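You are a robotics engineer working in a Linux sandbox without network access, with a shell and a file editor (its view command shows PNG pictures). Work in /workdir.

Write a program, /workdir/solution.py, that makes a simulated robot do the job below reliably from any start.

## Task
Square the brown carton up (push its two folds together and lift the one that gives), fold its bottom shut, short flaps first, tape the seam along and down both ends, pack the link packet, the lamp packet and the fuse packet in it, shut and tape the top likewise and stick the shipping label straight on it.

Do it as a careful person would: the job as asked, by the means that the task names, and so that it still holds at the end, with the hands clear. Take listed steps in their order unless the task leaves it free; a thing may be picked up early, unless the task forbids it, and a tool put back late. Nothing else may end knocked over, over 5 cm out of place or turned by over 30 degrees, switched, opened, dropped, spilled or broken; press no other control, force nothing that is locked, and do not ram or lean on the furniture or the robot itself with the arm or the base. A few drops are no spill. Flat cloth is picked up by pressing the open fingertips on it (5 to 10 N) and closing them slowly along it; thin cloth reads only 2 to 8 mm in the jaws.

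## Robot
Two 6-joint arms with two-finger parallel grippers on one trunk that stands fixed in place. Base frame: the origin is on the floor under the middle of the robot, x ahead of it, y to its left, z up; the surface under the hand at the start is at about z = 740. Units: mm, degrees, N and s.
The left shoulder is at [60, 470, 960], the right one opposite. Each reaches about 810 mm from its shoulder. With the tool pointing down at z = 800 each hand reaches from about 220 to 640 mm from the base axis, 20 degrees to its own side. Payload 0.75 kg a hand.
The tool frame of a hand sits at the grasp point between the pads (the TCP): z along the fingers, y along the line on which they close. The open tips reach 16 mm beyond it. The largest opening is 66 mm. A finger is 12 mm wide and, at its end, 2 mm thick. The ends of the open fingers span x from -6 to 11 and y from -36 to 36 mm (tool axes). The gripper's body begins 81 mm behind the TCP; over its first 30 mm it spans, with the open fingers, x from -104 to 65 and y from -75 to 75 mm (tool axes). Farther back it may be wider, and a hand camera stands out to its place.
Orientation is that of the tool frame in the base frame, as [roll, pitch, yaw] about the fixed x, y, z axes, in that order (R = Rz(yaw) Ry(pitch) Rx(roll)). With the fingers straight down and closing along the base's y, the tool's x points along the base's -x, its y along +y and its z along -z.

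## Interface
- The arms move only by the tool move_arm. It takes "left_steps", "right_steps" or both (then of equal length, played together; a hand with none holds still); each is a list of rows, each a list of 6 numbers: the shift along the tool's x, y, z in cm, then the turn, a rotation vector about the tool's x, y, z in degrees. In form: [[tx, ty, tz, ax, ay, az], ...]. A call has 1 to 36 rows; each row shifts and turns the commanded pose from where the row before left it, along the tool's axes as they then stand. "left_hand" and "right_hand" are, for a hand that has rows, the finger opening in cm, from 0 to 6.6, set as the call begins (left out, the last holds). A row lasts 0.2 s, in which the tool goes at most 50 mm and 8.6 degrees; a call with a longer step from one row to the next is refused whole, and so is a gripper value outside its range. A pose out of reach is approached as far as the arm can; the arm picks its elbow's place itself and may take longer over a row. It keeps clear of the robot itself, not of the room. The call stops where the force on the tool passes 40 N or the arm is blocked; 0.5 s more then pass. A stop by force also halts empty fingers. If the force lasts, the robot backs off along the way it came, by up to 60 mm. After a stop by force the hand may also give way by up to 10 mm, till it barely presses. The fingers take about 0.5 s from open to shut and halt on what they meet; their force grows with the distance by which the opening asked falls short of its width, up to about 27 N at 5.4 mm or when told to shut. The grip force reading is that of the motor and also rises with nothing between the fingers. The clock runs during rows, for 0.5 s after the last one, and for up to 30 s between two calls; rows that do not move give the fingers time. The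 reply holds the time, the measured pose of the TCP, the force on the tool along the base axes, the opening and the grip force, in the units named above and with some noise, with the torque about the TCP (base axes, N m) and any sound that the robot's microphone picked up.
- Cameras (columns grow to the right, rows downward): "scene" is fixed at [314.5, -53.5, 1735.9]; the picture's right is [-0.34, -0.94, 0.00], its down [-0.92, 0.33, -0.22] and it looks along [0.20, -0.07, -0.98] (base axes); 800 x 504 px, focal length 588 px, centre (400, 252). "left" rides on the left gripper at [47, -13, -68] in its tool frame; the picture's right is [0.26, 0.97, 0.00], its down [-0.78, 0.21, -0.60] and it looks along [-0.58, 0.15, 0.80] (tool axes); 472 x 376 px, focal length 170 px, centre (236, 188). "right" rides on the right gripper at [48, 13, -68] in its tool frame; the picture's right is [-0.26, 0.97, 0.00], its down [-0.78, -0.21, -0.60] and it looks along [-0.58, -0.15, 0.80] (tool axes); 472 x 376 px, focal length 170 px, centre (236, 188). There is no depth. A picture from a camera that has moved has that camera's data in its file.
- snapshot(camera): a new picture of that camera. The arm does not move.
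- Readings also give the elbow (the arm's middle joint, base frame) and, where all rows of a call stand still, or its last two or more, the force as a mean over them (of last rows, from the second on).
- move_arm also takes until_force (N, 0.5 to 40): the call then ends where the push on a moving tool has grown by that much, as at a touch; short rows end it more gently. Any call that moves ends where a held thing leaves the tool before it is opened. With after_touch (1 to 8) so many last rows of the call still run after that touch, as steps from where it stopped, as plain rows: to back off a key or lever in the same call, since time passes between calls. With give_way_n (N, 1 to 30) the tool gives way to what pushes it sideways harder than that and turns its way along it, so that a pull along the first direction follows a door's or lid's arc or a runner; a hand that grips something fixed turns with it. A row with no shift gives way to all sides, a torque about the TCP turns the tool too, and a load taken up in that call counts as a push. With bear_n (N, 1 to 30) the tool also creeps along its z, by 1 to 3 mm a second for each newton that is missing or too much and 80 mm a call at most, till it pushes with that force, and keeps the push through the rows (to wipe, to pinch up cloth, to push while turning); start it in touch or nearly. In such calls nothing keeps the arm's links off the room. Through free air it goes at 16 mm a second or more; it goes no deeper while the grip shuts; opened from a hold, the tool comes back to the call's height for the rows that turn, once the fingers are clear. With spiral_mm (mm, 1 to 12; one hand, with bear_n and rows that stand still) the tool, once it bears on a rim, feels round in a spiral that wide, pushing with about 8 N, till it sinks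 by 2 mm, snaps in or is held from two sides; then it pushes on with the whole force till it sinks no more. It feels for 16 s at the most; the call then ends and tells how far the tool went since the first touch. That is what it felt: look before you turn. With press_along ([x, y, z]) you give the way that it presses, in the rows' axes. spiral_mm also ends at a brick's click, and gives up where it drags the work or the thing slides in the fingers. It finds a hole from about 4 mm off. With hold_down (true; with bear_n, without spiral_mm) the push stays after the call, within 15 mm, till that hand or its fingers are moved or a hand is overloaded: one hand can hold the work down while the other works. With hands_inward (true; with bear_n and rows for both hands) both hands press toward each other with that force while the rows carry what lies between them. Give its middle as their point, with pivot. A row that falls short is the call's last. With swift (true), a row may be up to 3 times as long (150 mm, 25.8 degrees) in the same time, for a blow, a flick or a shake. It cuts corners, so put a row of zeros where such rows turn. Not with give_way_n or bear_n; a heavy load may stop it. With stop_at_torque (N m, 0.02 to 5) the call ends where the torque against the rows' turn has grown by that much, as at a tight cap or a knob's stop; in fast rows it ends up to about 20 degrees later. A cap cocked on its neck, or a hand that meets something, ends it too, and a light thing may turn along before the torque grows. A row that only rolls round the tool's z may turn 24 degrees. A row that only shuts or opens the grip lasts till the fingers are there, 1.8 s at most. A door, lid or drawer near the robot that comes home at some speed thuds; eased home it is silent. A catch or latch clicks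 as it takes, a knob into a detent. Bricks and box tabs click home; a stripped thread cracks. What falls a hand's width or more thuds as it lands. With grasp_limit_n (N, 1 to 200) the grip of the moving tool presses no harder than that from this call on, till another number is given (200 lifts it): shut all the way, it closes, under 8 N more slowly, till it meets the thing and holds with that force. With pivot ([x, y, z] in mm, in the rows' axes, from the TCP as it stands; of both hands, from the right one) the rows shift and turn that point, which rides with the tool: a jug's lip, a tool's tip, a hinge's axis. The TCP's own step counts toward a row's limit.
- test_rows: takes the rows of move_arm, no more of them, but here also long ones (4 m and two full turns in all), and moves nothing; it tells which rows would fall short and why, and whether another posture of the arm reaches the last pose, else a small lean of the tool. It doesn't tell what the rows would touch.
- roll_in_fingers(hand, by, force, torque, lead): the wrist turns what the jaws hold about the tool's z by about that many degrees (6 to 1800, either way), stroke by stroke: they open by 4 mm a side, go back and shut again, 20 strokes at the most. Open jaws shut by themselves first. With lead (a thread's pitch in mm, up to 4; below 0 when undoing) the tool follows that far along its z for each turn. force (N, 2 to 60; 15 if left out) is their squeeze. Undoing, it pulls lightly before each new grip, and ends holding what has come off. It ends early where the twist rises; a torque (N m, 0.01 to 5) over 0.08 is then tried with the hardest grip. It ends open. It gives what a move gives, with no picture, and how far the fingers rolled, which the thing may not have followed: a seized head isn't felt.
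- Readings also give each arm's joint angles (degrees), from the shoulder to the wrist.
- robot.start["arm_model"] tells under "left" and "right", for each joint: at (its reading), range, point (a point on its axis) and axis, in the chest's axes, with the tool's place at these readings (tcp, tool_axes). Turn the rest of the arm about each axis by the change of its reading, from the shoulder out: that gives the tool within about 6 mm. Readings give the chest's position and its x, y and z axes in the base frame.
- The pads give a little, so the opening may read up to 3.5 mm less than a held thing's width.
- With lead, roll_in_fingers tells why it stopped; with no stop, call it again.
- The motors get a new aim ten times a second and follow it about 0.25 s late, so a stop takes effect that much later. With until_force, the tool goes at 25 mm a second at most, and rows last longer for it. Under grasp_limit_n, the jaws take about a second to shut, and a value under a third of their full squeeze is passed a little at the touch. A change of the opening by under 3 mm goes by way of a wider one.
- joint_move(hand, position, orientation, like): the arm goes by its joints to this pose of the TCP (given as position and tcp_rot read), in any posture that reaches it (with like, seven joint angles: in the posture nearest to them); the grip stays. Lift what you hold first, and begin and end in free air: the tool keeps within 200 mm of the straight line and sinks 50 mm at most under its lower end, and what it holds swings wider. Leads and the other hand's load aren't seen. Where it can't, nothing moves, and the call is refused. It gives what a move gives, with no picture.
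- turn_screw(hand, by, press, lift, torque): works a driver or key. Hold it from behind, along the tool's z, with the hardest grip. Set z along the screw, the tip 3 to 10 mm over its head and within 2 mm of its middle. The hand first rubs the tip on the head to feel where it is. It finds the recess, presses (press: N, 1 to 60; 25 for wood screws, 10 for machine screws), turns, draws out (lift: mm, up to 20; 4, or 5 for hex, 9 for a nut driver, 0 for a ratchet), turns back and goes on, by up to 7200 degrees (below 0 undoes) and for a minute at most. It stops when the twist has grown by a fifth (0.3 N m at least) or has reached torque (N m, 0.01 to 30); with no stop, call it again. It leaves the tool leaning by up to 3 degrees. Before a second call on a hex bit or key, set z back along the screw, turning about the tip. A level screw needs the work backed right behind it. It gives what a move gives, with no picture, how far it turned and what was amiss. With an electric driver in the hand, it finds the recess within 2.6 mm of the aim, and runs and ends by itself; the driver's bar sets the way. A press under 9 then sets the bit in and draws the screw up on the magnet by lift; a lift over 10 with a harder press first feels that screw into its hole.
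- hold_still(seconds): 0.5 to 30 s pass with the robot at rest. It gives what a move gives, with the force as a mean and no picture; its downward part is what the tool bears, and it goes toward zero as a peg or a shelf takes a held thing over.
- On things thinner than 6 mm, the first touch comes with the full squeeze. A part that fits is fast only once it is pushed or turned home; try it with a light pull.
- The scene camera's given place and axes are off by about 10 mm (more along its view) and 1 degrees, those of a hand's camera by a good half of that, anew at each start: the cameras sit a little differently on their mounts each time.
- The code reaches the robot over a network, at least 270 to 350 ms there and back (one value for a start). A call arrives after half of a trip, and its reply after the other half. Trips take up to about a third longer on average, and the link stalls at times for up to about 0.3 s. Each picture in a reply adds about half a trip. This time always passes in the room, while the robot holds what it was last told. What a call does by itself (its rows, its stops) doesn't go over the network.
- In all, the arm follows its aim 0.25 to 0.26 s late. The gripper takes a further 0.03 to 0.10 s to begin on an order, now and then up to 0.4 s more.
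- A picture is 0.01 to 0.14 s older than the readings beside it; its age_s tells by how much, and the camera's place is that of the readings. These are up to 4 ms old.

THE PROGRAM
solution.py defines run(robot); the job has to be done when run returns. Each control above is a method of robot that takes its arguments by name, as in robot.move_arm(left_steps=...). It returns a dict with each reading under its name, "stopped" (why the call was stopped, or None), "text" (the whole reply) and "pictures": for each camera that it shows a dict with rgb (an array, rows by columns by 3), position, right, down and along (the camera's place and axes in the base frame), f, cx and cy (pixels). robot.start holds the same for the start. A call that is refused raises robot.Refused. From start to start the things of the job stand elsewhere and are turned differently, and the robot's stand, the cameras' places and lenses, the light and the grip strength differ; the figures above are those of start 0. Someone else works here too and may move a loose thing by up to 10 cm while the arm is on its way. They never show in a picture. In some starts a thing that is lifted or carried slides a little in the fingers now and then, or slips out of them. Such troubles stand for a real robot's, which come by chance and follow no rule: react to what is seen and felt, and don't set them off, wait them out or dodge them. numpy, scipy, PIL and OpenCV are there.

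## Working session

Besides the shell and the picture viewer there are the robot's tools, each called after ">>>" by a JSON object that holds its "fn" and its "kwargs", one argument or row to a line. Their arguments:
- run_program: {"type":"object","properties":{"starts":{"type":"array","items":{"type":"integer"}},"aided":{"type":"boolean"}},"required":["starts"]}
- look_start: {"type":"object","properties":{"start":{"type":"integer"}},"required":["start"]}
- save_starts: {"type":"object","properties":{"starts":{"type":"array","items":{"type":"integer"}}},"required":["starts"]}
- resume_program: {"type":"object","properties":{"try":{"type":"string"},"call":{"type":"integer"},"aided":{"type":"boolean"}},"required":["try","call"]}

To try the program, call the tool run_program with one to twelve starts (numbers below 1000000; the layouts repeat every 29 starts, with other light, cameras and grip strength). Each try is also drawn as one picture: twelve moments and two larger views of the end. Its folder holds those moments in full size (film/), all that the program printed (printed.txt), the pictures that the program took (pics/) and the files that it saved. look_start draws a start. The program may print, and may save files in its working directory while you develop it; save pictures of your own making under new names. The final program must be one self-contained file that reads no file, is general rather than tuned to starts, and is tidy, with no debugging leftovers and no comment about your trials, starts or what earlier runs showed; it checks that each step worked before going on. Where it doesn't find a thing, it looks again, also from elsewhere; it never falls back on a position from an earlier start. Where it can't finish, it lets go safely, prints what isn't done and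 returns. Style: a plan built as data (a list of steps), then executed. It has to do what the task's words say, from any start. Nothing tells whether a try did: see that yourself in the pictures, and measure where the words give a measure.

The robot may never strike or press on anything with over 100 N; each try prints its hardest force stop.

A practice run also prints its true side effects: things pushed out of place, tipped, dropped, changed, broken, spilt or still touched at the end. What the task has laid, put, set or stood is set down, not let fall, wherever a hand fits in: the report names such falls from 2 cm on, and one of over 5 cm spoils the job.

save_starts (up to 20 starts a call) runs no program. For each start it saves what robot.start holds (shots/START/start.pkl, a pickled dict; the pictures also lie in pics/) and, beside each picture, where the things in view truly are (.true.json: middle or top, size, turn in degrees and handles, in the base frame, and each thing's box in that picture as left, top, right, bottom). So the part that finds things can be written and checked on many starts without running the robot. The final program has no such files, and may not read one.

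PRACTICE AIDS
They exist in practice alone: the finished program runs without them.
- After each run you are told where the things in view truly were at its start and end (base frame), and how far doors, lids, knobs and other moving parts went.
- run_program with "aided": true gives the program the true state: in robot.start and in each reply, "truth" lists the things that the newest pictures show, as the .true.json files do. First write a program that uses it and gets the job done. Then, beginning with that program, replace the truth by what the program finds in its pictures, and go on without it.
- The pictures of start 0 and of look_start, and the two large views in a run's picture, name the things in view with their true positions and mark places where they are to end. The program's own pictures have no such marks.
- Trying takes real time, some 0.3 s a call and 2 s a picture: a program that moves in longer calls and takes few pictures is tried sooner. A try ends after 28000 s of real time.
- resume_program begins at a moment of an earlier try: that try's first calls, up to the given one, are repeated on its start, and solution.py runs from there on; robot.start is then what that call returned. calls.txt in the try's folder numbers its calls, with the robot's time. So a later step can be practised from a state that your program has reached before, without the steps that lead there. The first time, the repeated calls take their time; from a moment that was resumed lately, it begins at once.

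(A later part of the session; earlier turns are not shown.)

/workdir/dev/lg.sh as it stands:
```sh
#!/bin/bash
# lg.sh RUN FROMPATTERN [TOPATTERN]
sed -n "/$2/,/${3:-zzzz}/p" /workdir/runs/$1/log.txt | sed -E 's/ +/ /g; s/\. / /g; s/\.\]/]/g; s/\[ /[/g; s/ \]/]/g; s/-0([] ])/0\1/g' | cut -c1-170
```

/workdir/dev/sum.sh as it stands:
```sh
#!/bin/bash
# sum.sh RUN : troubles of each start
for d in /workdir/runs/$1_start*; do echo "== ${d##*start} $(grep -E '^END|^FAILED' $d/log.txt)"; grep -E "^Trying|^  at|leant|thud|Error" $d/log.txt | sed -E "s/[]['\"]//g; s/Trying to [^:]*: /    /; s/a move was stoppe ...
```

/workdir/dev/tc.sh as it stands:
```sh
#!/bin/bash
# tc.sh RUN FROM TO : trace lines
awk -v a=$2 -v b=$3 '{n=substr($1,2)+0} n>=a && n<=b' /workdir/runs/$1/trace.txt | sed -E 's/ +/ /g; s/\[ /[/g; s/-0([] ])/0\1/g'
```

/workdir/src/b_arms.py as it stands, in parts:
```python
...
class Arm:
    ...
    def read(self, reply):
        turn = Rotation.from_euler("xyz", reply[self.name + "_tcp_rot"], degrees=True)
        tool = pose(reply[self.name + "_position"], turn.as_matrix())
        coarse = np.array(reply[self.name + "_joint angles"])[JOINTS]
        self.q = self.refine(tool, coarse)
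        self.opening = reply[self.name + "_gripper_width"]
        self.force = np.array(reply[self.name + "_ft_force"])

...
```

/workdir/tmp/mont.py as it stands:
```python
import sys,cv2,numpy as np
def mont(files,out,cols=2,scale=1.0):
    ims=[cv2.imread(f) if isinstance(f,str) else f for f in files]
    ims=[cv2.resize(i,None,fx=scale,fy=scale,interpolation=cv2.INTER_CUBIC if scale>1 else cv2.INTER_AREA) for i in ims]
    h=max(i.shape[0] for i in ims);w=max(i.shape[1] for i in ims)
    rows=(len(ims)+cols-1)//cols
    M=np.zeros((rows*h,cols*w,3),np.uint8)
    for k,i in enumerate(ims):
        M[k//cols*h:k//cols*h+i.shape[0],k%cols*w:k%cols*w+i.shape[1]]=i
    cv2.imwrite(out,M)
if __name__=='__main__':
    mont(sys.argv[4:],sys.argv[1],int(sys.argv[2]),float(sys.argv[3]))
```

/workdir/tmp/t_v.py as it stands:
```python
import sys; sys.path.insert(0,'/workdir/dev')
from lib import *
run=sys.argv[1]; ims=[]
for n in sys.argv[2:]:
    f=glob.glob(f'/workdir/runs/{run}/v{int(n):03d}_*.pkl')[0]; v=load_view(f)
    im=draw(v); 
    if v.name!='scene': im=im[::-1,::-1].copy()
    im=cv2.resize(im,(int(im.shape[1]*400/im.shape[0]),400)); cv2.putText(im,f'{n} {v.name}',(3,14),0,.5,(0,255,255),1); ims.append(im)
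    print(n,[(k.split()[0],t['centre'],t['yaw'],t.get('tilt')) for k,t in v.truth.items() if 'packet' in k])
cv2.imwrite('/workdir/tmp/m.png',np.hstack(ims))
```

View /workdir/tmp/m.png

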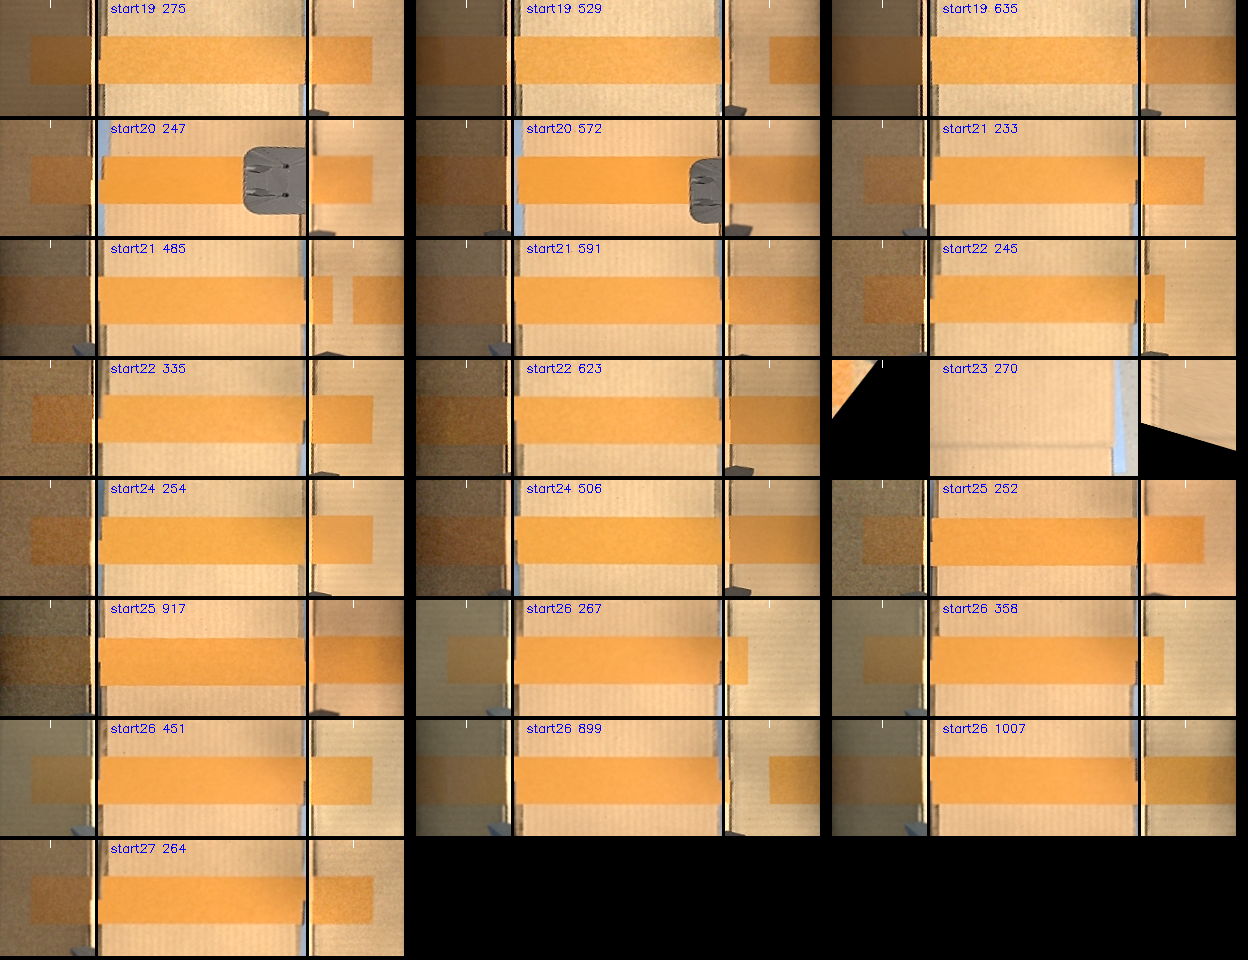

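```bash
cd /workdir && bash dev/tc.sh 060_start27 478 500; grep -E "^49[01]\b" runs/060_start27/calls.txt | cut -c1-200; bash dev/tc.sh 060_start23 185 225; python tmp/t_v.py 060_start23 222 235 236
```

```text
[478] hold_flaps:59 l [384 -154 842] e[1 2 -1] F[-4 5 10] w0 
[479] hold_flaps:61 l [383 -155 842] e[0 -1 0] F[3 -5 14] w0 
[480] make_up:445 l [383 -155 842] e[-1 -1 -1] F[2 -1 20] w0 
[481] fold_near:170 r [388 -186 844] e[0 0 -1] F[1 0 -4] w0 
[482] fold_near:171 r [352 -327 930] e[0 1 0] F[6 1 -1] w66 
[485] follow:315 r [407 -542 888] e[0 -1 0] F[-4 1 1] w66 
[488] follow:315 r [407 -542 837] e[0 -1 -1] F[0 0 3] w66 
[489] raise_gun:77 r [406 -542 764] e[0 -1 1] F[2 -1 3] w50 
[490] raise_gun:79 r [406 -542 763] e[-1 0 0] F[-3 0 -2] w22 
[492] raise_gun:83 r [533 -533 997] e[0 -2 1] F[2 -1 -4] w0 
[493] let_go:35 r [533 -534 998] e[1 -2 2] F[7 -1 2] w50 
[494] leave_gun:91 r [530 -534 1013] e[-3 -2 0] F[1 0 -3] w66 
[498] follow:315 r [407 -540 888] e[1 -1 0] F[7 -1 0] w66 
490 911.0 s move_arm
491 913.4 s move_arm
[185] fold_far:147 l [295 -116 911] e[3 1 -3] F[9 -10 -1] w22 
[186] fold_far:148 l [300 -59 924] e[1 0 -4] F[5 -8 -2] w22 
[187] follow:315 l [282 -151 994] e[-1 0 -2] F[0 12 -1] w0 
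[190] follow:315 l [284 -153 988] e[1 0 -8] F[1 -16 -1] w0 
[191] fold_near:163 l [305 -153 963] e[2 0 -1] F[0 0 2] w0 
[192] settle:439 l [303 -153 962] e[0 0 -2] F[0 5 2] w0 
[193] settle:439 l [302 -153 963] e[-1 0 -2] F[1 -16 -2] w0 
[194] fold_near:166 l [356 -156 916] e[0 0 3] F[-1 10 5] w0 
[195] fold_near:168 l [375 -162 937] e[-8 -5 8] F[-5 12 2] w0 
[196] settle:439 l [377 -162 931] e[-5 -5 2] F[-1 -2 4] w0 
[197] settle:439 l [380 -157 923] e[-2 0 -6] F[0 -3 3] w0 
[198] hold_flaps:59 l [382 -157 912] e[-1 1 1] F[-4 9 11] w0 
[199] hold_flaps:61 l [381 -157 911] e[-1 -1 -1] F[-1 7 17] w0 
[200] make_up:445 l [381 -158 911] e[-1 -1 -1] F[4 -13 22] w0 
[201] fold_near:170 r [388 -187 915] e[-1 1 1] F[0 0 -3] w0 
[202] fold_near:171 r [362 -331 997] e[0 0 -1] F[6 2 0] w66 
[205] follow:315 r [615 -446 1087] e[0 0 0] F[-6 0 0] w66 
[207] follow:315 r [444 -553 889] e[0 1 1] F[-5 1 0] w66 
[210] follow:315 r [442 -553 839] e[-1 0 1] F[1 0 2] w66 
[211] raise_gun:77 r [442 -554 763] e[-1 -1 0] F[1 -1 3] w50 
[212] raise_gun:79 r [442 -554 763] e[-1 -1 0] F[2 -2 -2] w22 
[213] raise_gun:83 r [569 -551 985] e[0 0 -11] F[2 0 -8] w22 
[214] take_gun:107 r [536 -536 1029] e[1 -1 -11] F[10 -2 -3] w22 
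[216] take_gun:107 r [535 -535 1030] e[0 0 -10] F[8 -1 -3] w22 
[218] take_gun:112 r [532 -536 1034] e[-3 -1 -6] F[-7 2 -7] w22 
[219] follow:315 r [381 -413 1174] e[1 -2 -4] F[4 0 -5] w22 
[221] lay_tape:164 r [372 -58 1081] e[-2 -1 -2] F[-7 -7 -9] w22 
[223] roll:145 l [380 -157 911] e[-2 0 -1] F[1 0 23] w0 r [374 -58 850] e[-2 -3 -3] F[-8 -11 -11] w22 
[224] settle:439 r [376 -54 852] e[0 1 -1] F[-8 -9 -10] w22 
[225] roll:145 l [380 -157 910] e[-2 0 -1] F[-2 -3 23] w0 r [375 -107 844] e[1 -6 -6] F[8 17 1] w26 
222 []
235 []
236 []
```

View /workdir/tmp/m.png

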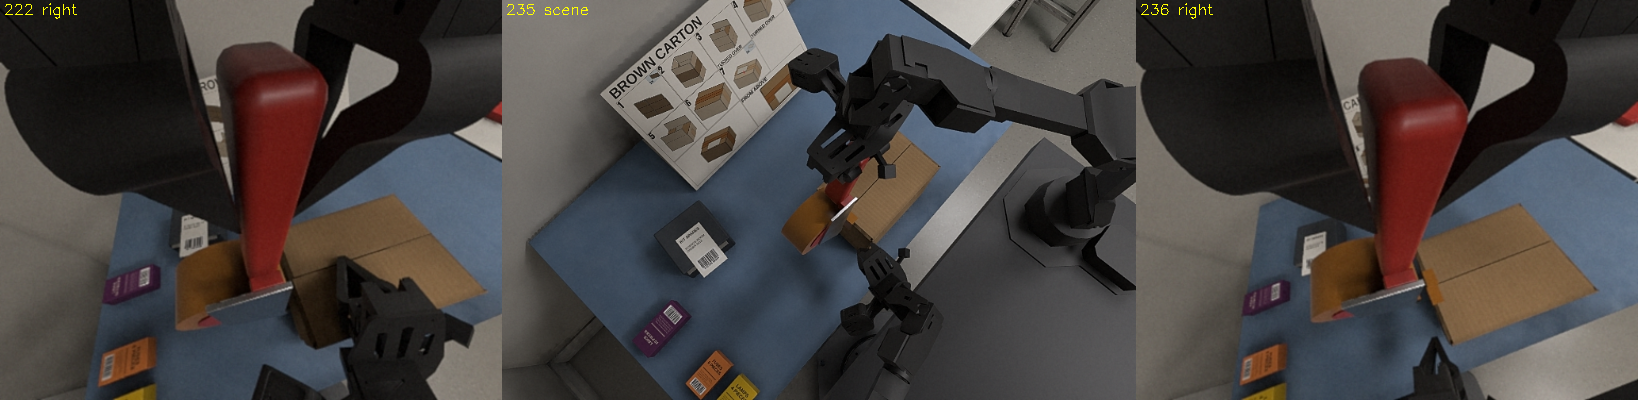

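```bash
cd /workdir && cat > tmp/t_roll.py <<'E'
import re,glob,sys,numpy as np
for r in sys.argv[2:]:
  for d in sorted(glob.glob(f'/workdir/runs/{r}_start*')):
    for l in open(d+'/log.txt'):
        m=re.match(r'\[(\d+)\] roll \(([-\d]+), ([-\d]+).*off (.*) miss (\[.*?\]) roller (\[.*?\]) lean (\S+) side (\S+) nom (\[.*?\]) w(\S+) F(\[.*?\]) c(\[.*?\])',l)
        if m and f'{m[2]},{m[3]}' in sys.argv[1].split('/'):
            v=lambda s:np.array(s.strip('[]').split(),float).astype(int)
            print(d[-7:].split('t')[-1],m[1],m[2],m[3],'off',*v(m[4]),'| miss',*v(m[5]),'| true',*v(m[6]),'| t-n',*(v(m[6])-v(m[9])),'| lean',m[7],'side',m[8],'w',m[10],'F',*v(m[11]))
E
python tmp/t_roll.py -86,14 059; python tmp/t_roll.py 111,-14/111,-59 059
```

```text
10 208 -86 14 off -3 -1 0 | miss 3 4 1 | true -82 8 11 | t-n -23 5 3 | lean 21 side 2 w 22.7 F 8 6 11
11 244 -86 14 off -1 3 0 | miss 5 3 0 | true -75 10 12 | t-n -21 4 6 | lean 20 side 1 w 22.6 F 7 6 10
11 497 -86 14 off -2 2 0 | miss 3 4 -1 | true -78 10 12 | t-n -21 5 6 | lean 20 side 1 w 22.6 F 3 3 4
12 301 -86 14 off -2 0 0 | miss 2 3 -1 | true -81 7 12 | t-n -22 4 6 | lean 21 side 2 w 22.5 F 9 6 8
12 555 -86 14 off -3 2 0 | miss 4 2 -2 | true -80 6 11 | t-n -22 2 6 | lean 21 side 0 w 22.5 F 6 5 6
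14 449 -86 14 off -3 -1 0 | miss -1 2 -1 | true -89 5 11 | t-n -26 4 5 | lean 21 side 1 w 22.7 F 7 7 8
14 722 -86 14 off -3 2 0 | miss 0 2 -2 | true -80 12 12 | t-n -18 8 8 | lean 20 side 2 w 22.4 F 7 5 6
15 252 -86 14 off 0 4 0 | miss 5 2 -1 | true -75 9 11 | t-n -21 3 5 | lean 20 side 1 w 22.6 F 8 6 12
15 502 -86 14 off -3 2 0 | miss 6 4 -2 | true -79 4 11 | t-n -23 -2 6 | lean 20 side 0 w 22.6 F 5 4 7
16 249 -86 14 off 2 -1 0 | miss 1 5 -1 | true -80 7 11 | t-n -24 3 5 | lean 21 side 1 w 22.9 F 0 0 2
16 522 -86 14 off 1 -1 0 | miss 4 3 -1 | true -78 5 11 | t-n -24 3 5 | lean 21 side 1 w 22.6 F 7 5 7
17 243 -86 14 off -3 -1 0 | miss 3 1 1 | true -77 10 12 | t-n -19 9 5 | lean 20 side 2 w 22.4 F 7 8 9
17 497 -86 14 off -3 1 0 | miss 1 -3 -3 | true -74 11 12 | t-n -13 13 8 | lean 19 side 3 w 22.1 F 8 8 3
17 612 -86 14 off 0 1 0 | miss 2 2 -1 | true -73 8 12 | t-n -16 5 6 | lean 19 side 2 w 22.4 F 8 8 6
3 285 -86 14 off 1 -2 0 | miss 2 4 -1 | true -81 4 12 | t-n -25 2 6 | lean 21 side 1 w 22.7 F 8 6 11
3 547 -86 14 off 1 2 0 | miss 2 3 0 | true -78 13 12 | t-n -22 8 5 | lean 21 side 2 w 22.7 F 6 5 8
4 300 -86 14 off -2 -3 0 | miss 1 -1 0 | true -79 6 12 | t-n -19 10 5 | lean 20 side 2 w 22.4 F 8 8 9
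4 555 -86 14 off 1 1 0 | miss 3 3 -3 | true -78 11 12 | t-n -23 7 8 | lean 20 side 2 w 22.6 F 8 6 7
7 236 -86 14 off -3 1 0 | miss 3 1 -3 | true -74 10 12 | t-n -16 8 8 | lean 19 side 1 w 22.5 F 7 5 6
7 513 -86 14 off -3 2 0 | miss 2 3 -2 | true -80 8 11 | t-n -20 4 7 | lean 21 side 1 w 22.7 F 6 6 10
10 224 111 -14 off 0 0 0 | miss 1 0 -3 | true 115 0 -10 | t-n 6 0 -18 | lean 80 side 0 w 22.3 F 3 -11 -6
10 226 111 -59 off 1 0 0 | miss -1 0 -2 | true 114 1 -57 | t-n 7 1 -21 | lean 78 side 0 w 22.5 F -1 -5 -3
11 259 111 -14 off 0 0 0 | miss -1 -5 -3 | true 114 -6 -11 | t-n 6 -1 -19 | lean 80 side -2 w 22.3 F 3 -9 -7
11 261 111 -59 off -1 3 0 | miss -2 -3 -1 | true 115 2 -61 | t-n 10 2 -26 | lean 77 side -1 w 22.8 F -2 -4 -1
11 513 111 -14 off 0 0 0 | miss -2 -4 -7 | true 114 -6 -21 | t-n 7 -2 -25 | lean 77 side -2 w 22.8 F 4 -11 -9
11 515 111 -59 off -2 2 0 | miss 0 0 -5 | true 115 0 -64 | t-n 9 -3 -25 | lean 76 side -2 w 22.8 F -3 -4 0
12 317 111 -14 off 0 0 0 | miss -3 -3 -4 | true 114 -2 -15 | t-n 8 1 -22 | lean 78 side -1 w 22.5 F 4 -10 -7
12 319 111 -59 off -3 2 0 | miss -2 -1 -4 | true 113 1 -62 | t-n 9 0 -24 | lean 77 side -1 w 22.7 F -1 -6 -1
12 571 111 -14 off 0 0 0 | miss -2 -4 -4 | true 113 -1 -10 | t-n 7 3 -17 | lean 80 side -2 w 22.3 F 5 -10 -8
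12 573 111 -59 off -2 2 0 | miss -2 -2 -3 | true 114 2 -59 | t-n 10 2 -21 | lean 77 side -2 w 22.5 F -4 -4 -1
14 464 111 -14 off 0 0 0 | miss -1 2 -4 | true 114 4 -16 | t-n 6 2 -23 | lean 79 side -0 w 22.4 F 3 -9 -8
14 466 111 -59 off -1 -1 0 | miss -1 6 -2 | true 114 8 -63 | t-n 8 3 -27 | lean 77 side 0 w 22.7 F 1 -4 -4
14 738 111 -14 off 0 0 0 | miss -2 -1 -6 | true 114 -4 -8 | t-n 8 -3 -13 | lean 81 side -2 w 22.1 F 4 -8 -8
14 740 111 -59 off -2 1 0 | miss -2 4 -4 | true 114 4 -58 | t-n 10 -1 -20 | lean 78 side -1 w 22.4 F -2 -3 -1
15 268 111 -14 off 0 0 0 | miss -1 -5 -4 | true 114 -5 -11 | t-n 7 0 -18 | lean 80 side -1 w 22.2 F 3 -10 -6
15 270 111 -59 off -1 3 0 | miss -2 -4 -1 | true 115 2 -59 | t-n 10 3 -24 | lean 78 side -0 w 22.6 F -2 -6 -1
15 518 111 -14 off 0 0 0 | miss -3 -3 -4 | true 114 -1 -14 | t-n 8 2 -21 | lean 79 side -1 w 22.6 F 1 -8 -7
15 520 111 -59 off -3 2 0 | miss -2 -1 -3 | true 114 4 -61 | t-n 10 3 -24 | lean 77 side -1 w 22.6 F -4 -4 0
16 265 111 -14 off 0 0 0 | miss -1 -3 -5 | true 114 -1 -21 | t-n 7 2 -26 | lean 78 side -1 w 22.9 F 3 -8 -8
16 267 111 -59 off -1 2 0 | miss 0 1 -5 | true 115 4 -65 | t-n 8 2 -26 | lean 77 side -0 w 22.9 F -1 -6 -2
16 538 111 -14 off 0 0 0 | miss -2 -2 -4 | true 114 -2 -20 | t-n 8 0 -27 | lean 77 side -1 w 22.9 F 2 -13 -9
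16 540 111 -59 off -2 1 0 | miss 0 3 -4 | true 114 5 -63 | t-n 8 1 -25 | lean 76 side 0 w 22.9 F -3 -6 -1
17 259 111 -14 off 0 0 0 | miss 0 -1 -2 | true 115 -2 -12 | t-n 6 -1 -20 | lean 79 side -1 w 22.4 F 4 -10 -7
17 261 111 -59 off 0 0 0 | miss -1 -1 -2 | true 115 -2 -58 | t-n 7 -1 -22 | lean 77 side -1 w 22.4 F -1 -4 -1
17 513 111 -14 off 0 0 0 | miss -7 -4 -1 | true 108 -5 10 | t-n 7 -1 -1 | lean 84 side -2 w 21.8 F 4 -4 -9
17 515 111 -14 off -7 3 0 | miss -8 -4 1 | true 99 -2 12 | t-n 6 0 0 | lean 84 side -2 w 21.8 F 4 -4 -9
17 517 111 -14 off -15 4 0 | miss -8 -5 2 | true 91 -1 12 | t-n 6 0 -1 | lean 84 side -3 w 21.8 F 5 -5 -8
17 519 111 -59 off -24 4 0 | miss -10 -1 16 | true 75 -2 13 | t-n 1 -5 31 | lean 92 side -3 w 22.8 F 1 -2 8
17 628 111 -14 off 0 0 0 | miss -1 -1 -3 | true 114 8 -11 | t-n 6 9 -19 | lean 79 side 2 w 22.4 F 3 -9 -8
17 630 111 -59 off -4 1 0 | miss 1 3 -2 | true 115 11 -59 | t-n 9 7 -23 | lean 77 side 2 w 22.8 F -2 -3 -2
3 301 111 -14 off 0 0 0 | miss 0 -4 -5 | true 114 -3 -13 | t-n 5 1 -19 | lean 80 side -1 w 22.4 F 0 -6 -8
3 303 111 -59 off 0 2 0 | miss 0 -1 -4 | true 114 3 -59 | t-n 6 2 -21 | lean 78 side 0 w 22.7 F -2 -4 -2
3 563 111 -14 off 0 0 0 | miss 0 -2 -3 | true 114 -2 -15 | t-n 6 0 -23 | lean 79 side -1 w 22.9 F 5 -10 -9
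3 565 111 -59 off 0 1 0 | miss 0 1 -3 | true 114 4 -60 | t-n 6 1 -23 | lean 77 side -0 w 22.9 F -4 -4 0
4 315 111 -14 off 0 0 0 | miss -3 -2 -6 | true 113 1 -21 | t-n 7 3 -26 | lean 77 side 1 w 22.9 F 5 -13 -9
4 317 111 -59 off -3 1 0 | miss 0 3 -3 | true 114 8 -64 | t-n 8 4 -26 | lean 76 side 3 w 22.9 F 0 -9 -1
4 570 111 -14 off 0 0 0 | miss -1 -5 -6 | true 115 -6 -22 | t-n 8 -1 -26 | lean 77 side -2 w 22.9 F 2 -9 -10
4 572 111 -59 off -1 3 0 | miss 0 -1 -6 | true 114 2 -64 | t-n 7 0 -24 | lean 77 side -2 w 22.9 F -2 -3 -1
7 252 111 -14 off 0 0 0 | miss -2 -3 -2 | true 114 -5 -10 | t-n 7 -2 -19 | lean 80 side -2 w 22.5 F 2 -9 -7
7 254 111 -59 off -2 2 0 | miss -2 -3 -1 | true 115 -3 -61 | t-n 10 -2 -26 | lean 77 side -2 w 22.7 F -1 -6 -2
7 529 111 -14 off 0 0 0 | miss -2 -1 -4 | true 114 0 -14 | t-n 7 1 -21 | lean 80 side -2 w 22.5 F 4 -9 -8
7 531 111 -59 off -2 0 0 | miss -1 0 -4 | true 115 2 -62 | t-n 10 1 -24 | lean 77 side -2 w 22.7 F -3 -3 1
```

```bash
cd /workdir && for s in 19 21 22 26; do echo == $s; grep -E "tape is missing|loc lay_tape|DO lay_tape" runs/060_start$s/log.txt | sed -E 's/ +/ /g' | cut -c1-90; done; bash dev/tc.sh 060_start19 490 525 | grep roll;  bash dev/tc.sh 060_start26 225 260 | grep roll; bash dev/tc.sh 060_start22 200 240 | grep roll; bash dev/tc.sh 060_start21 445 480 | grep roll
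```

```text
== 19
DO lay_tape call 238 t 457
[255] loc lay_tape:177 [ 393. -178. -91. -90. 89.] 0.94
DO lay_tape call 490 t 918
[509] loc lay_tape:177 [ 368. -182. -100. 90. 90.] 0.94
Trying to shut and tape its top: tape is missing on the right end.
DO lay_tape call 596 t 1126
[615] loc lay_tape:177 [ 384. -174. -90. 90. 90.] 0.86
== 21
DO lay_tape call 195 t 394
[213] loc lay_tape:177 [ 387. -177. -90. -90. 88.] 0.93
DO lay_tape call 445 t 846
[463] loc lay_tape:177 [ 386. -172. -94. 90. 89.] 0.9
Trying to shut and tape its top: tape is missing on the right end.
DO lay_tape call 552 t 1058
[571] loc lay_tape:177 [ 384. -172. -91. 90. 89.] 0.82
== 22
DO lay_tape call 206 t 399
[225] loc lay_tape:177 [ 368. -181. -92. -90. 89.] 0.81
Trying to shut and tape its bottom: tape is missing on the right end.
DO lay_tape call 296 t 579
[315] loc lay_tape:177 [ 368. -178. -89. -90. 87.] 0.75
DO lay_tape call 584 t 1079
[603] loc lay_tape:177 [ 366. -177. -94. 90. 89.] 0.91
== 26
DO lay_tape call 228 t 430
[247] loc lay_tape:177 [ 378. -174. -90. -90. 89.] 0.93
Trying to shut and tape its bottom: tape is missing on the right end.
DO lay_tape call 319 t 602
[338] loc lay_tape:177 [ 379. -172. -89. -90. 88.] 0.89
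Trying to shut and tape its bottom: tape is missing on the right end.
DO lay_tape call 412 t 777
[431] loc lay_tape:177 [ 381. -168. -87. -90. 88.] 0.9
DO lay_tape call 858 t 1515
[877] loc lay_tape:177 [ 383. -176. -95. 90. 88.] 0.92
Trying to shut and tape its top: tape is missing on the right end.
DO lay_tape call 967 t 1716
[986] loc lay_tape:177 [ 386. -173. -92. 90. 88.] 0.92
[495] roll:145 l [384 -158 841] e[-1 0 -2] F[2 -2 21] w0 r [389 -60 781] e[-2 -3 -3] F[-4 -5 -6] w22 
[498] roll:145 l [384 -158 841] e[-1 0 -1] F[0 -4 22] w0 r [381 -100 782] e[-2 2 0] F[8 17 -4] w24 rip
[499] roll:145 l [385 -158 841] e[0 1 -1] F[-1 -7 22] w0 r [379 -127 844] e[-1 -3 -3] F[7 7 5] w22 snap, rip, rip, rip
[512] roll:145 l [322 -147 840] e[0 1 0] F[2 -2 19] w0 r [342 -308 822] e[2 -2 -7] F[-2 3 -2] w22 
[513] roll:145 l [322 -147 840] e[0 1 0] F[2 2 19] w0 r [340 -285 847] e[-3 4 -4] F[3 -7 -10] w22 
[514] roll:145 l [322 -147 840] e[0 1 0] F[1 2 20] w0 r [345 -283 802] e[-1 2 -3] F[-4 -2 -1] w23 snap, rip
[515] roll:145 l [322 -147 840] e[0 1 0] F[4 -6 21] w0 r [326 -385 892] e[-1 -3 1] F[0 1 -8] w23 snap
[233] roll:145 l [390 -149 911] e[-2 0 -1] F[-1 4 23] w0 r [380 -45 849] e[-3 0 -3] F[-8 -11 -10] w22 
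[236] roll:145 l [390 -149 911] e[-2 0 -1] F[-3 0 23] w0 r [384 -88 851] e[2 4 1] F[12 22 2] w23 
[237] roll:145 l [390 -149 911] e[-2 1 -1] F[-1 0 22] w0 r [384 -116 916] e[3 -5 2] F[8 7 10] w22 rip, rip, rip
[250] roll:145 l [326 -150 910] e[-2 1 0] F[-1 4 19] w0 r [384 -304 893] e[3 -5 -4] F[-3 2 -4] w22 
[251] roll:145 l [326 -150 910] e[-2 1 0] F[2 -6 22] w0 r [377 -277 920] e[-4 5 1] F[5 -8 -6] w22 rip
[252] roll:145 l [326 -150 910] e[-2 0 -1] F[3 -5 22] w0 r [378 -264 892] e[-5 13 19] F[0 -2 8] w23 
[253] roll:145 l [326 -150 910] e[-2 1 0] F[-1 9 19] w0 r [381 -380 961] e[0 -3 2] F[-5 3 -9] w23 snap
[211] roll:145 l [374 -153 910] e[-2 0 -2] F[2 -2 22] w0 r [374 -54 850] e[-1 -2 -3] F[-6 -8 -8] w22 
[214] roll:145 l [374 -153 910] e[-3 0 -2] F[-1 4 22] w0 r [374 -96 845] e[1 3 -5] F[2 12 -8] w24 
[215] roll:145 l [374 -152 909] e[-3 1 -2] F[-1 1 22] w0 r [373 -118 912] e[1 0 -2] F[9 8 9] w22 rip, rip, rip
[228] roll:145 l [319 -152 909] e[-2 0 -1] F[1 0 21] w0 r [362 -311 893] e[6 -6 -4] F[-3 3 -3] w22 
[229] roll:145 l [319 -153 909] e[-2 0 -1] F[2 2 21] w0 r [358 -286 918] e[1 2 0] F[5 -7 -6] w22 rip
[230] roll:145 l [319 -153 909] e[-2 0 -1] F[2 2 22] w0 r [364 -291 886] e[8 -6 13] F[-1 -11 8] w23 
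[231] roll:145 l [320 -152 909] e[-1 1 -1] F[0 7 19] w0 r [356 -386 961] e[4 -2 3] F[-4 2 -9] w23 snap
[450] roll:145 l [402 -144 842] e[-1 0 -1] F[2 -2 23] w0 r [391 -48 778] e[-3 -3 -6] F[-7 -9 -8] w22 
[453] roll:145 l [402 -144 842] e[-1 0 -1] F[2 -13 21] w0 r [391 -88 781] e[0 3 -1] F[9 20 -2] w23 rip
[454] roll:145 l [402 -144 842] e[-1 0 -1] F[0 -11 22] w0 r [393 -113 844] e[4 -2 -2] F[8 8 6] w22 snap, rip, rip, rip
[466] roll:145 l [334 -143 841] e[0 0 0] F[1 -5 21] w0 r [372 -305 822] e[4 -4 -7] F[-3 4 -1] w22 
[467] roll:145 l [334 -143 841] e[0 0 0] F[5 -6 21] w0 r [365 -276 848] e[-5 8 -2] F[2 -5 -6] w22 rip
[468] roll:145 l [334 -143 841] e[0 0 0] F[4 -5 20] w0 r [369 -266 853] e[-5 11 2] F[4 -5 -5] w22 
[469] roll:145 l [334 -143 841] e[0 0 0] F[4 -4 21] w0 r [369 -256 853] e[-6 11 2] F[4 -4 -5] w22 
[470] roll:145 l [334 -143 841] e[0 0 0] F[4 -2 21] w0 r [374 -242 824] e[-3 13 18] F[-3 -1 12] w23 rip
[471] roll:145 l [334 -143 841] e[0 0 0] F[0 6 19] w0 r [365 -382 893] e[2 -5 -1] F[-1 0 -8] w22 rip, snap
```

```bash
cd /workdir && python tmp/t_roll.py -114,-55/-86,14 05{0,1,2,3,4,5,6,7,8,9} | awk '{for(i=1;i<=NF;i++){if($i=="t-n")c=$(i+1); if($i=="w")w=$(i+1)}; print w,c}' | sort -n | awk '{a[$1]=a[$1]" "$2} END{for(k in a) print k":"a[k]}' | sort -n | cut -c1-90 | tail -28; grep -h "gun _gun" runs/059_*/log.txt | grep -v "w21" | sed -E 's/.*swing (.*) w(.*) err (.*) true.*/\2 \3/' | tr -s ' ' | tr '\n' ';'; grep -h "commanded pose" runs/0[45]*/log.txt runs/060*/log.txt | sed -E 's/[-0-9.]+/N/g' | cut -c1-200 | sort | uniq -c | sort -rn | head
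```

```text
22.1: -13
22.4: -16 -18 -19 -19
22.5: -16 -22 -22
22.6: -21 -21 -21 -23 -23 -24
22.7: -20 -22 -23 -25 -26
22.9: -24 -26
23.0: -30 -31
23.1: -27 -28 -28 -29
23.2: -31 -31 -32
23.3: -27 -28
23.4: -26 -28 -34
23.5: -28 -28 -28 -29 -30 -31
23.6: -26 -31 -31 -33
23.7: -28 -28 -32
23.8: -31
23.9: -31 -32
24.0: -28 -31 -32
24.1: -27 -30
24.2: -30 -33 -34
24.4: -32 -33 -34 -34
24.6: -33
24.8: -32 -35
25.0: -36
25.2: -33 -35 -36
25.5: -35 -38
25.8: -37
22.7 [ 6.8 -1.1 0.1];22.3 [-1.8 -1.7 0.4];22.6 [-2.7 -2. 0.4];22.5 [ 0.6 -1.8 1.5];22.5 [ 0. -2.2 1.7];22.4 [0. 3.3 1.5];22.4 [-0.6 4.4 5.2];22.6 [ 2.3 -2.7 -1.3];22.6 [ 1.9 -3. -1.3];22.9 [ 2.3 -0.8 1. ];22.6 [ 1.2 -0.6 1.1];22.4 [ 7.8 -0.8 -0.8];22.1 [5.6 0.3 4.6];22.4 [ 8.9 -0.3 -1. ];22.7 [ 6.3 -4.8 -0.6];22.7 [ 7.6 -3.6 -1.8];22.1 [1.9 1.9 1.5];22.6 [2.2 1.9 2.9];22.3 [4.3 1.3 2.6];22.7 [4. 1.8 2.4];     29   [N] stopped in row N (right hand): the force on the tool passed its limit at N N (the readings are from after the stop); the commanded pose is now the measured one
     26 Trying to square the carton up: a move was stopped: stopped in row N (right hand): the force on the tool passed its limit at N N (the readings are from after the stop); the commanded pose is now the m
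     13   [N] stopped in row N (left hand): the force on the tool passed its limit at N N (the readings are from after the stop); the commanded pose is now the measured one
      6 Trying to turn it over: a move was stopped: stopped in row N (left hand): the force on the tool passed its limit at N N (the readings are from after the stop); the commanded pose is now the measured o
      6   [N] stopped in row N (right hand): the held thing left the tool; the commanded pose is now the measured one
      5 Trying to square the carton up: a move was stopped: stopped in row N (left hand): the force on the tool passed its limit at N N (the readings are from after the stop); the commanded pose is now the me
      5   [N] stopped in row N (left hand): the held thing left the tool; the commanded pose is now the measured one
      3 Trying to lay the packets aside: a move was stopped: stopped in row N (left hand): the held thing left the tool; the commanded pose is now the measured oneN
      2 Trying to shut and tape its top: a move was stopped: stopped in row N (right hand): the force on the tool passed its limit at N N (the readings are from after the stop); the commanded pose is now the 
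      2 Trying to lay the packets aside: a move was stopped: stopped in row N (right hand): the held thing left the tool; the commanded pose is now the measured oneN
```

```bash
cd /workdir && cat > tmp/t_stop.py <<'E'
import sys; sys.path.insert(0,'/workdir/dev')
from lib import *
for d in sorted(glob.glob('/workdir/runs/05[5-9]*')+glob.glob('/workdir/runs/060*')):
    if not os.path.exists(d+'/log.txt'): continue
    ns=[(int(m[1]),m[2],m[3][:22]) for m in re.finditer(r'\[(\d+)\] stopped in row \d+ \((\w+) hand\): (.*)',open(d+'/log.txt').read())]
    if not ns: continue
    S={}; f=open(d+'/states.pkl','rb')
    while True:
        try: n,s=pickle.load(f); S.setdefault(n,s)
        except EOFError: break
    for n,h,w in ns:
        o=OTHER[h]
        if n-1 in S or n-2 in S or n-3 in S:
            p=S[max(k for k in S if k<n)]['arms'][o]; a=S[n]['arms'][o]
            if abs(p.goal-a.goal).max()<1e-6: print(d[14:],n,h,w,'other moved',a.now[:3,3]-p.now[:3,3],'push',a.push,p.force,a.force)
E
python tmp/t_stop.py; for s in 20 25 26; do bash dev/sum.sh 060 | sed -n "/== $s/,/== $((s+1))/p" | grep -v "^== $((s+1))"; done
```

```text
055_start1 187 left the held thing left th other moved [-0.3 -0.1 -0.7] push [  0.   0. -20.] [ 1.4 -0.3  2. ] [-2.5 -0.1 -1. ]
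055_start2 128 right the force on the tool  other moved [-1.   0.9  0.4] push [0. 0. 0.] [ 5.  -2.  -4.1] [-1.3  0.  -0.3]
055_start5 90 left the held thing left th other moved [-0.1  0.  -0. ] push [0. 0. 0.] [ 3.  -1.4  0.1] [ 1.1 -0.3  0.4]
055_start9 89 right the arm was blocked (h other moved [ 0.2 -0.  -0.2] push [  0.1 -18.7  -8. ] [-3.4 24.9 10.5] [-1.2  3.2  3.6]
055_start9 140 right the force on the tool  other moved [-1.3  1.  -0.4] push [0. 0. 0.] [ 4.8 -2.4 -3.7] [-1.6  0.5  0.1]
058_start11 225 right the held thing left th other moved [ 0.5 -0.4  2.1] push [  0.   0. -25.] [ 0.9 -3.  22.3] [-1.9  2.   4.9]
058_start4 61 right the held thing left th other moved [-0.  -0.   0.2] push [0. 0. 0.] [ 1.3 -0.2 -0.8] [-2.   1.3 -1.4]
058_start4 715 right the force on the tool  other moved [ 0.4 -0.2  2.3] push [0. 0. 0.] [ 0.2 -2.8 -2.1] [-0.5  9.7 -1.9]
059_start10 347 left the held thing left th other moved [0. 0. 0.] push [0. 0. 0.] [0.5 0.2 0.8] [ 1.3 -0.7 -0.7]
059_start34 107 left the held thing left th other moved [ 0.1 -0.1 -0. ] push [0. 0. 0.] [ 2.5 -0.6 -0.3] [ 3.1 -1.5  1. ]
059_start4 579 right the held thing left th other moved [0.1 0.2 0.4] push [0. 0. 0.] [ 0.7 -9.2 -1.7] [ 0.7 -0.1 -0.4]
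060_start25 899 right the held thing left th other moved [-0.1 -0.1  0.5] push [0. 0. 0.] [ 1.  -4.3 -2.8] [-0.1  2.9 -0.6]
060_start26 673 left the force on the tool  other moved [ 0.1 -0.1  0.2] push [  0.   0. -20.] [ 1.1 -2.7 13.3] [0.7 0.  2.9]
060_start27 47 left the held thing left th other moved [0. 0. 0.] push [0. 0. 0.] [-1.7  0.3 -0.6] [-2.3  1.1 -1.8]
060_start27 491 right the held thing left th other moved [ 0.  -0.3  1.9] push [  0.   0. -25.] [ 1.6 -1.2 21.8] [-2.9  6.5  3.8]
060_start27 544 right the force on the tool  other moved [-0.5 -0.1  2.4] push [0. 0. 0.] [ 0.4 -2.5 -3.1] [ 0.1  4.7 -1.3]
== 20 END call 616 t 1127
  at fold_far:127, catch_shorts:105, reach:354 439
    the left hand cannot reach all that it has to.
  at fold_far:127, catch_shorts:105, reach:354 455
    the left hand cannot reach all that it has to.
== 25 END call 980 t 1773
  at take_gun:108, gauge_gun:56 466
    the gun does not sit right in the hand.
  at take_gun:108, gauge_gun:56 563
    the gun does not sit right in the hand.
  at take_gun:108, gauge_gun:56 690
    the gun does not sit right in the hand.
  at stand:225 792
    the carton does not come to stand where it should.
== 26 END call 1052 t 1888
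  at check_tape:195 270
    tape is missing on the right end.
  at check_tape:195 361
    tape is missing on the right end.
  at fold_far:127, catch_shorts:118, move:380, onward:173 631
    the left hand cannot reach  311. -103.  854..
  at fold_near:164, settle:439, stay:419, play:416 673
    row 1 (left hand): the force on the tool passed its limit at 40 N 
  at stand:225 773
    the carton does not come to stand where it should.
  at check_tape:195 902
    tape is missing on the right end.
```

```bash
cd /workdir && bash dev/lg.sh 060_start20 "STEP 8" "DO take_gun" | cut -c1-80 | grep -v "^DO\|  at"; echo; bash dev/lg.sh 060_start26 "STEP 8" "DO take_gun" | cut -c1-80| grep -v "^DO\|  at"; echo;  bash dev/lg.sh 060_start25 "STEP 8" "STEP 9" | cut -c1-90| grep -v "^DO\|  at\|heard: [rs]"
```

```text
STEP 8 shut and tape its top call 417 t 760
[420] loc stand:217 [356 -6 -93 90 88] 0.65
[424] loc carry:199 [357 -4 -93 90 86] 0.54
[433] loc carry:211 [379 -175 -93 90 87] 0.59
[436] loc fold_shorts:78 [379 -176 -93 90 87] 0.59
 at ['fold_far:127', 'catch_shorts:105', 'reach:354'] 439
Trying to shut and tape its top: the left hand cannot reach all that it has to.
[449] loc stand:217 [378 -176 -94 90 87] 0.83
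[452] loc fold_shorts:78 [378 -176 -94 90 87] 0.84
 at ['fold_far:127', 'catch_shorts:105', 'reach:354'] 455
Trying to shut and tape its top: the left hand cannot reach all that it has to.
[465] loc stand:217 [379 -176 -94 90 87] 0.83
[469] loc carry:199 [380 -175 -94 90 87] 0.4
[479] loc carry:211 [380 -176 -93 90 87] 0.6
[482] loc fold_shorts:78 [380 -176 -93 90 87] 0.61
[488] loc catch_shorts:107 [381 -177 -93 90 86] 0.74
[509] loc fold_near:161 [374 -183 -97 90 88] 0.77
[522] loc fold_near:173 [375 -181 -96 90 90] 0.88

STEP 8 shut and tape its top call 589 t 1073
[592] loc stand:217 [355 -5 -93 90 88] 0.95
[596] loc carry:199 [355 -6 -93 90 88] 0.67
[606] loc carry:211 [387 -175 -92 90 88] 0.61
[609] loc fold_shorts:78 [387 -175 -92 90 88] 0.69
[618] loc fold_shorts:85 [353 -180 -102 90 88] 0.82
[626] loc catch_shorts:107 [354 -180 -102 90 89] 0.64
 at ['fold_far:127', 'catch_shorts:118', 'move:380', 'onward:173'] 631
Trying to shut and tape its top: the left hand cannot reach [311 -103 854].
[642] loc stand:217 [357 -147 -108 90 89] 0.94
[646] loc carry:199 [357 -147 -108 90 87] 0.64
[655] loc carry:211 [381 -173 -92 90 88] 0.7
[658] loc fold_shorts:78 [381 -173 -92 90 88] 0.71
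[669] loc fold_near:161 [328 -161 -107 90 89] 0.83
 [673] stopped in row 1 (left hand): the force on the tool passed its limit at 4
 at ['fold_near:164', 'settle:439', 'stay:419', 'play:416'] 673
Trying to shut and tape its top: a move was stopped: stopped in row 1 (left hand
[686] loc stand:217 [320 -162 -110 90 90] 0.89
[690] loc carry:199 [320 -163 -110 90 88] 0.45
[701] loc carry:211 [357 -176 -92 90 87] 0.57
[705] loc carry:199 [357 -176 -92 90 88] 0.52
[715] loc carry:211 [361 -176 -92 90 87] 0.56
[719] loc carry:199 [361 -176 -92 90 88] 0.57
[730] loc carry:211 [367 -176 -92 90 88] 0.54
[734] loc carry:199 [367 -176 -92 90 88] 0.54
[744] loc carry:211 [370 -175 -92 90 88] 0.59
[748] loc carry:199 [370 -175 -92 90 87] 0.57
[759] loc carry:211 [374 -175 -92 90 88] 0.66
[763] loc carry:199 [374 -175 -92 90 88] 0.66
[773] loc carry:211 [379 -175 -92 90 88] 0.64
 at ['stand:225'] 773
Trying to shut and tape its top: the carton does not come to stand where it shou
[783] loc stand:217 [378 -176 -92 90 88] 0.9
[787] loc carry:199 [378 -175 -92 90 88] 0.67
[798] loc carry:211 [384 -177 -92 90 88] 0.68
[801] loc fold_shorts:78 [384 -177 -92 90 88] 0.67
[808] loc catch_shorts:107 [386 -176 -93 90 89] 0.82
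[830] loc fold_near:161 [383 -177 -95 90 88] 0.97
[845] loc fold_near:173 [382 -177 -94 90 88] 0.87

STEP 8 shut and tape its top call 393 t 744
[396] loc stand:217 [356 -5 -91 90 89] 0.9
[400] loc carry:199 [356 -5 -91 90 89] 0.61
[410] loc carry:211 [368 -177 -91 90 89] 0.66
[413] loc fold_shorts:78 [369 -177 -91 90 89] 0.65
[419] loc catch_shorts:107 [368 -175 -91 90 89] 0.81
[441] loc fold_near:161 [365 -175 -93 90 89] 0.97
[454] loc fold_near:173 [365 -175 -93 90 89] 0.9
[457] find gun[406 -552 25] [0.53]
[464] gun _gun:190 roller [-14.8 -34 242.3] swing -4.2 w21.7
 at ['take_gun:108', 'gauge_gun:56'] 466
Trying to shut and tape its top: the gun does not sit right in the hand.
[477] find gun[399 -556 25] [0.52]
[483] loc stand:217 [345 -163 -91 90 89] 0.95
[487] loc carry:199 [346 -162 -91 90 88] 0.54
[498] loc carry:211 [357 -177 -91 90 89] 0.75
[502] loc carry:199 [357 -177 -91 90 89] 0.7
[512] loc carry:211 [359 -177 -91 90 89] 0.74
[516] loc carry:199 [359 -177 -91 90 89] 0.67
[526] loc carry:211 [361 -178 -91 90 89] 0.72
[529] loc fold_shorts:78 [361 -178 -91 90 89] 0.74
[540] loc fold_near:161 [361 -178 -91 90 90] 0.94
[553] loc fold_near:173 [360 -178 -91 90 90] 0.9
[556] find gun[399 -556 25] [0.52]
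 at ['take_gun:108', 'gauge_gun:56'] 563
Trying to shut and tape its top: the gun does not sit right in the hand.
[574] find gun[399 -555 25] [0.52]
[580] loc stand:217 [339 -166 -89 90 89] 0.94
[584] loc carry:199 [340 -166 -88 90 89] 0.56
[594] loc carry:211 [352 -177 -91 90 89] 0.76
[598] loc carry:199 [352 -177 -91 90 89] 0.66
[608] loc carry:211 [354 -178 -91 90 89] 0.74
[612] loc carry:199 [354 -177 -91 90 89] 0.67
[622] loc carry:211 [356 -176 -91 90 89] 0.76
[626] loc carry:199 [356 -176 -91 90 89] 0.66
[636] loc carry:211 [358 -178 -91 90 89] 0.74
[640] loc carry:199 [359 -178 -91 90 89] 0.66
[650] loc carry:211 [360 -177 -91 90 89] 0.73
[653] loc fold_shorts:78 [359 -177 -91 90 89] 0.7
[666] loc fold_near:161 [359 -177 -91 90 90] 0.94
[680] loc fold_near:173 [359 -177 -91 90 90] 0.89
[683] find gun[399 -555 24] [0.53]
 at ['take_gun:108', 'gauge_gun:56'] 690
Trying to shut and tape its top: the gun does not sit right in the hand.
[701] find gun[399 -557 25] [0.54]
[707] loc stand:217 [338 -166 -89 90 89] 0.94
[711] loc carry:199 [338 -166 -88 90 89] 0.56
[720] loc carry:211 [348 -178 -91 90 89] 0.7
[724] loc carry:199 [348 -178 -91 90 89] 0.65
[735] loc carry:211 [349 -177 -91 90 89] 0.7
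[739] loc carry:199 [349 -177 -91 90 89] 0.67
[749] loc carry:211 [352 -177 -91 90 89] 0.71
[753] loc carry:199 [352 -177 -91 90 89] 0.68
[764] loc carry:211 [354 -178 -91 90 89] 0.74
[768] loc carry:199 [354 -178 -91 90 89] 0.65
[777] loc carry:211 [355 -178 -91 90 89] 0.72
[781] loc carry:199 [355 -178 -91 90 89] 0.66
[792] loc carry:211 [356 -177 -91 90 89] 0.72
 at ['stand:225'] 792
Trying to shut and tape its top: the carton does not come to stand where it should.
[802] loc stand:217 [356 -177 -91 90 89] 0.92
[806] loc carry:199 [356 -177 -91 90 89] 0.64
[816] loc carry:211 [358 -177 -91 90 89] 0.73
[820] loc carry:199 [358 -177 -91 90 89] 0.69
[831] loc carry:211 [361 -177 -91 90 89] 0.71
[834] loc fold_shorts:78 [361 -177 -91 90 89] 0.68
[846] loc fold_near:161 [361 -177 -91 90 90] 0.95
[860] loc fold_near:173 [362 -175 -89 90 90] 0.92
[863] find gun[399 -557 25] [0.55]
[869] gun _gun:190 roller [-59.4 -34 234] swing -15.5 w21.7
[871] gun _gun:190 roller [-6.7 -34 243] swing -1.9 w21.7
[874] gun _gun:190 roller [-4.2 -34 242.4] swing -1.3 w21.7
[876] gun _gun:190 roller [-5.5 -34 242.7] swing -1.7 w21.7
[887] gun _gun:190 roller [-9.9 -34 242.8] swing -2.8 w22.6
[889] loc lay_tape:177 [363 -175 -89 90 90] 0.92
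 [899] stopped in row 1 (right hand): the held thing left the tool; the commanded pose is 
[911] find gun[434 -572 11] [0.42]
[917] loc check_tape:188 [359 -172 -91 90 89] 0.78
STEP 9 lay the label on call 920 t 1654
```

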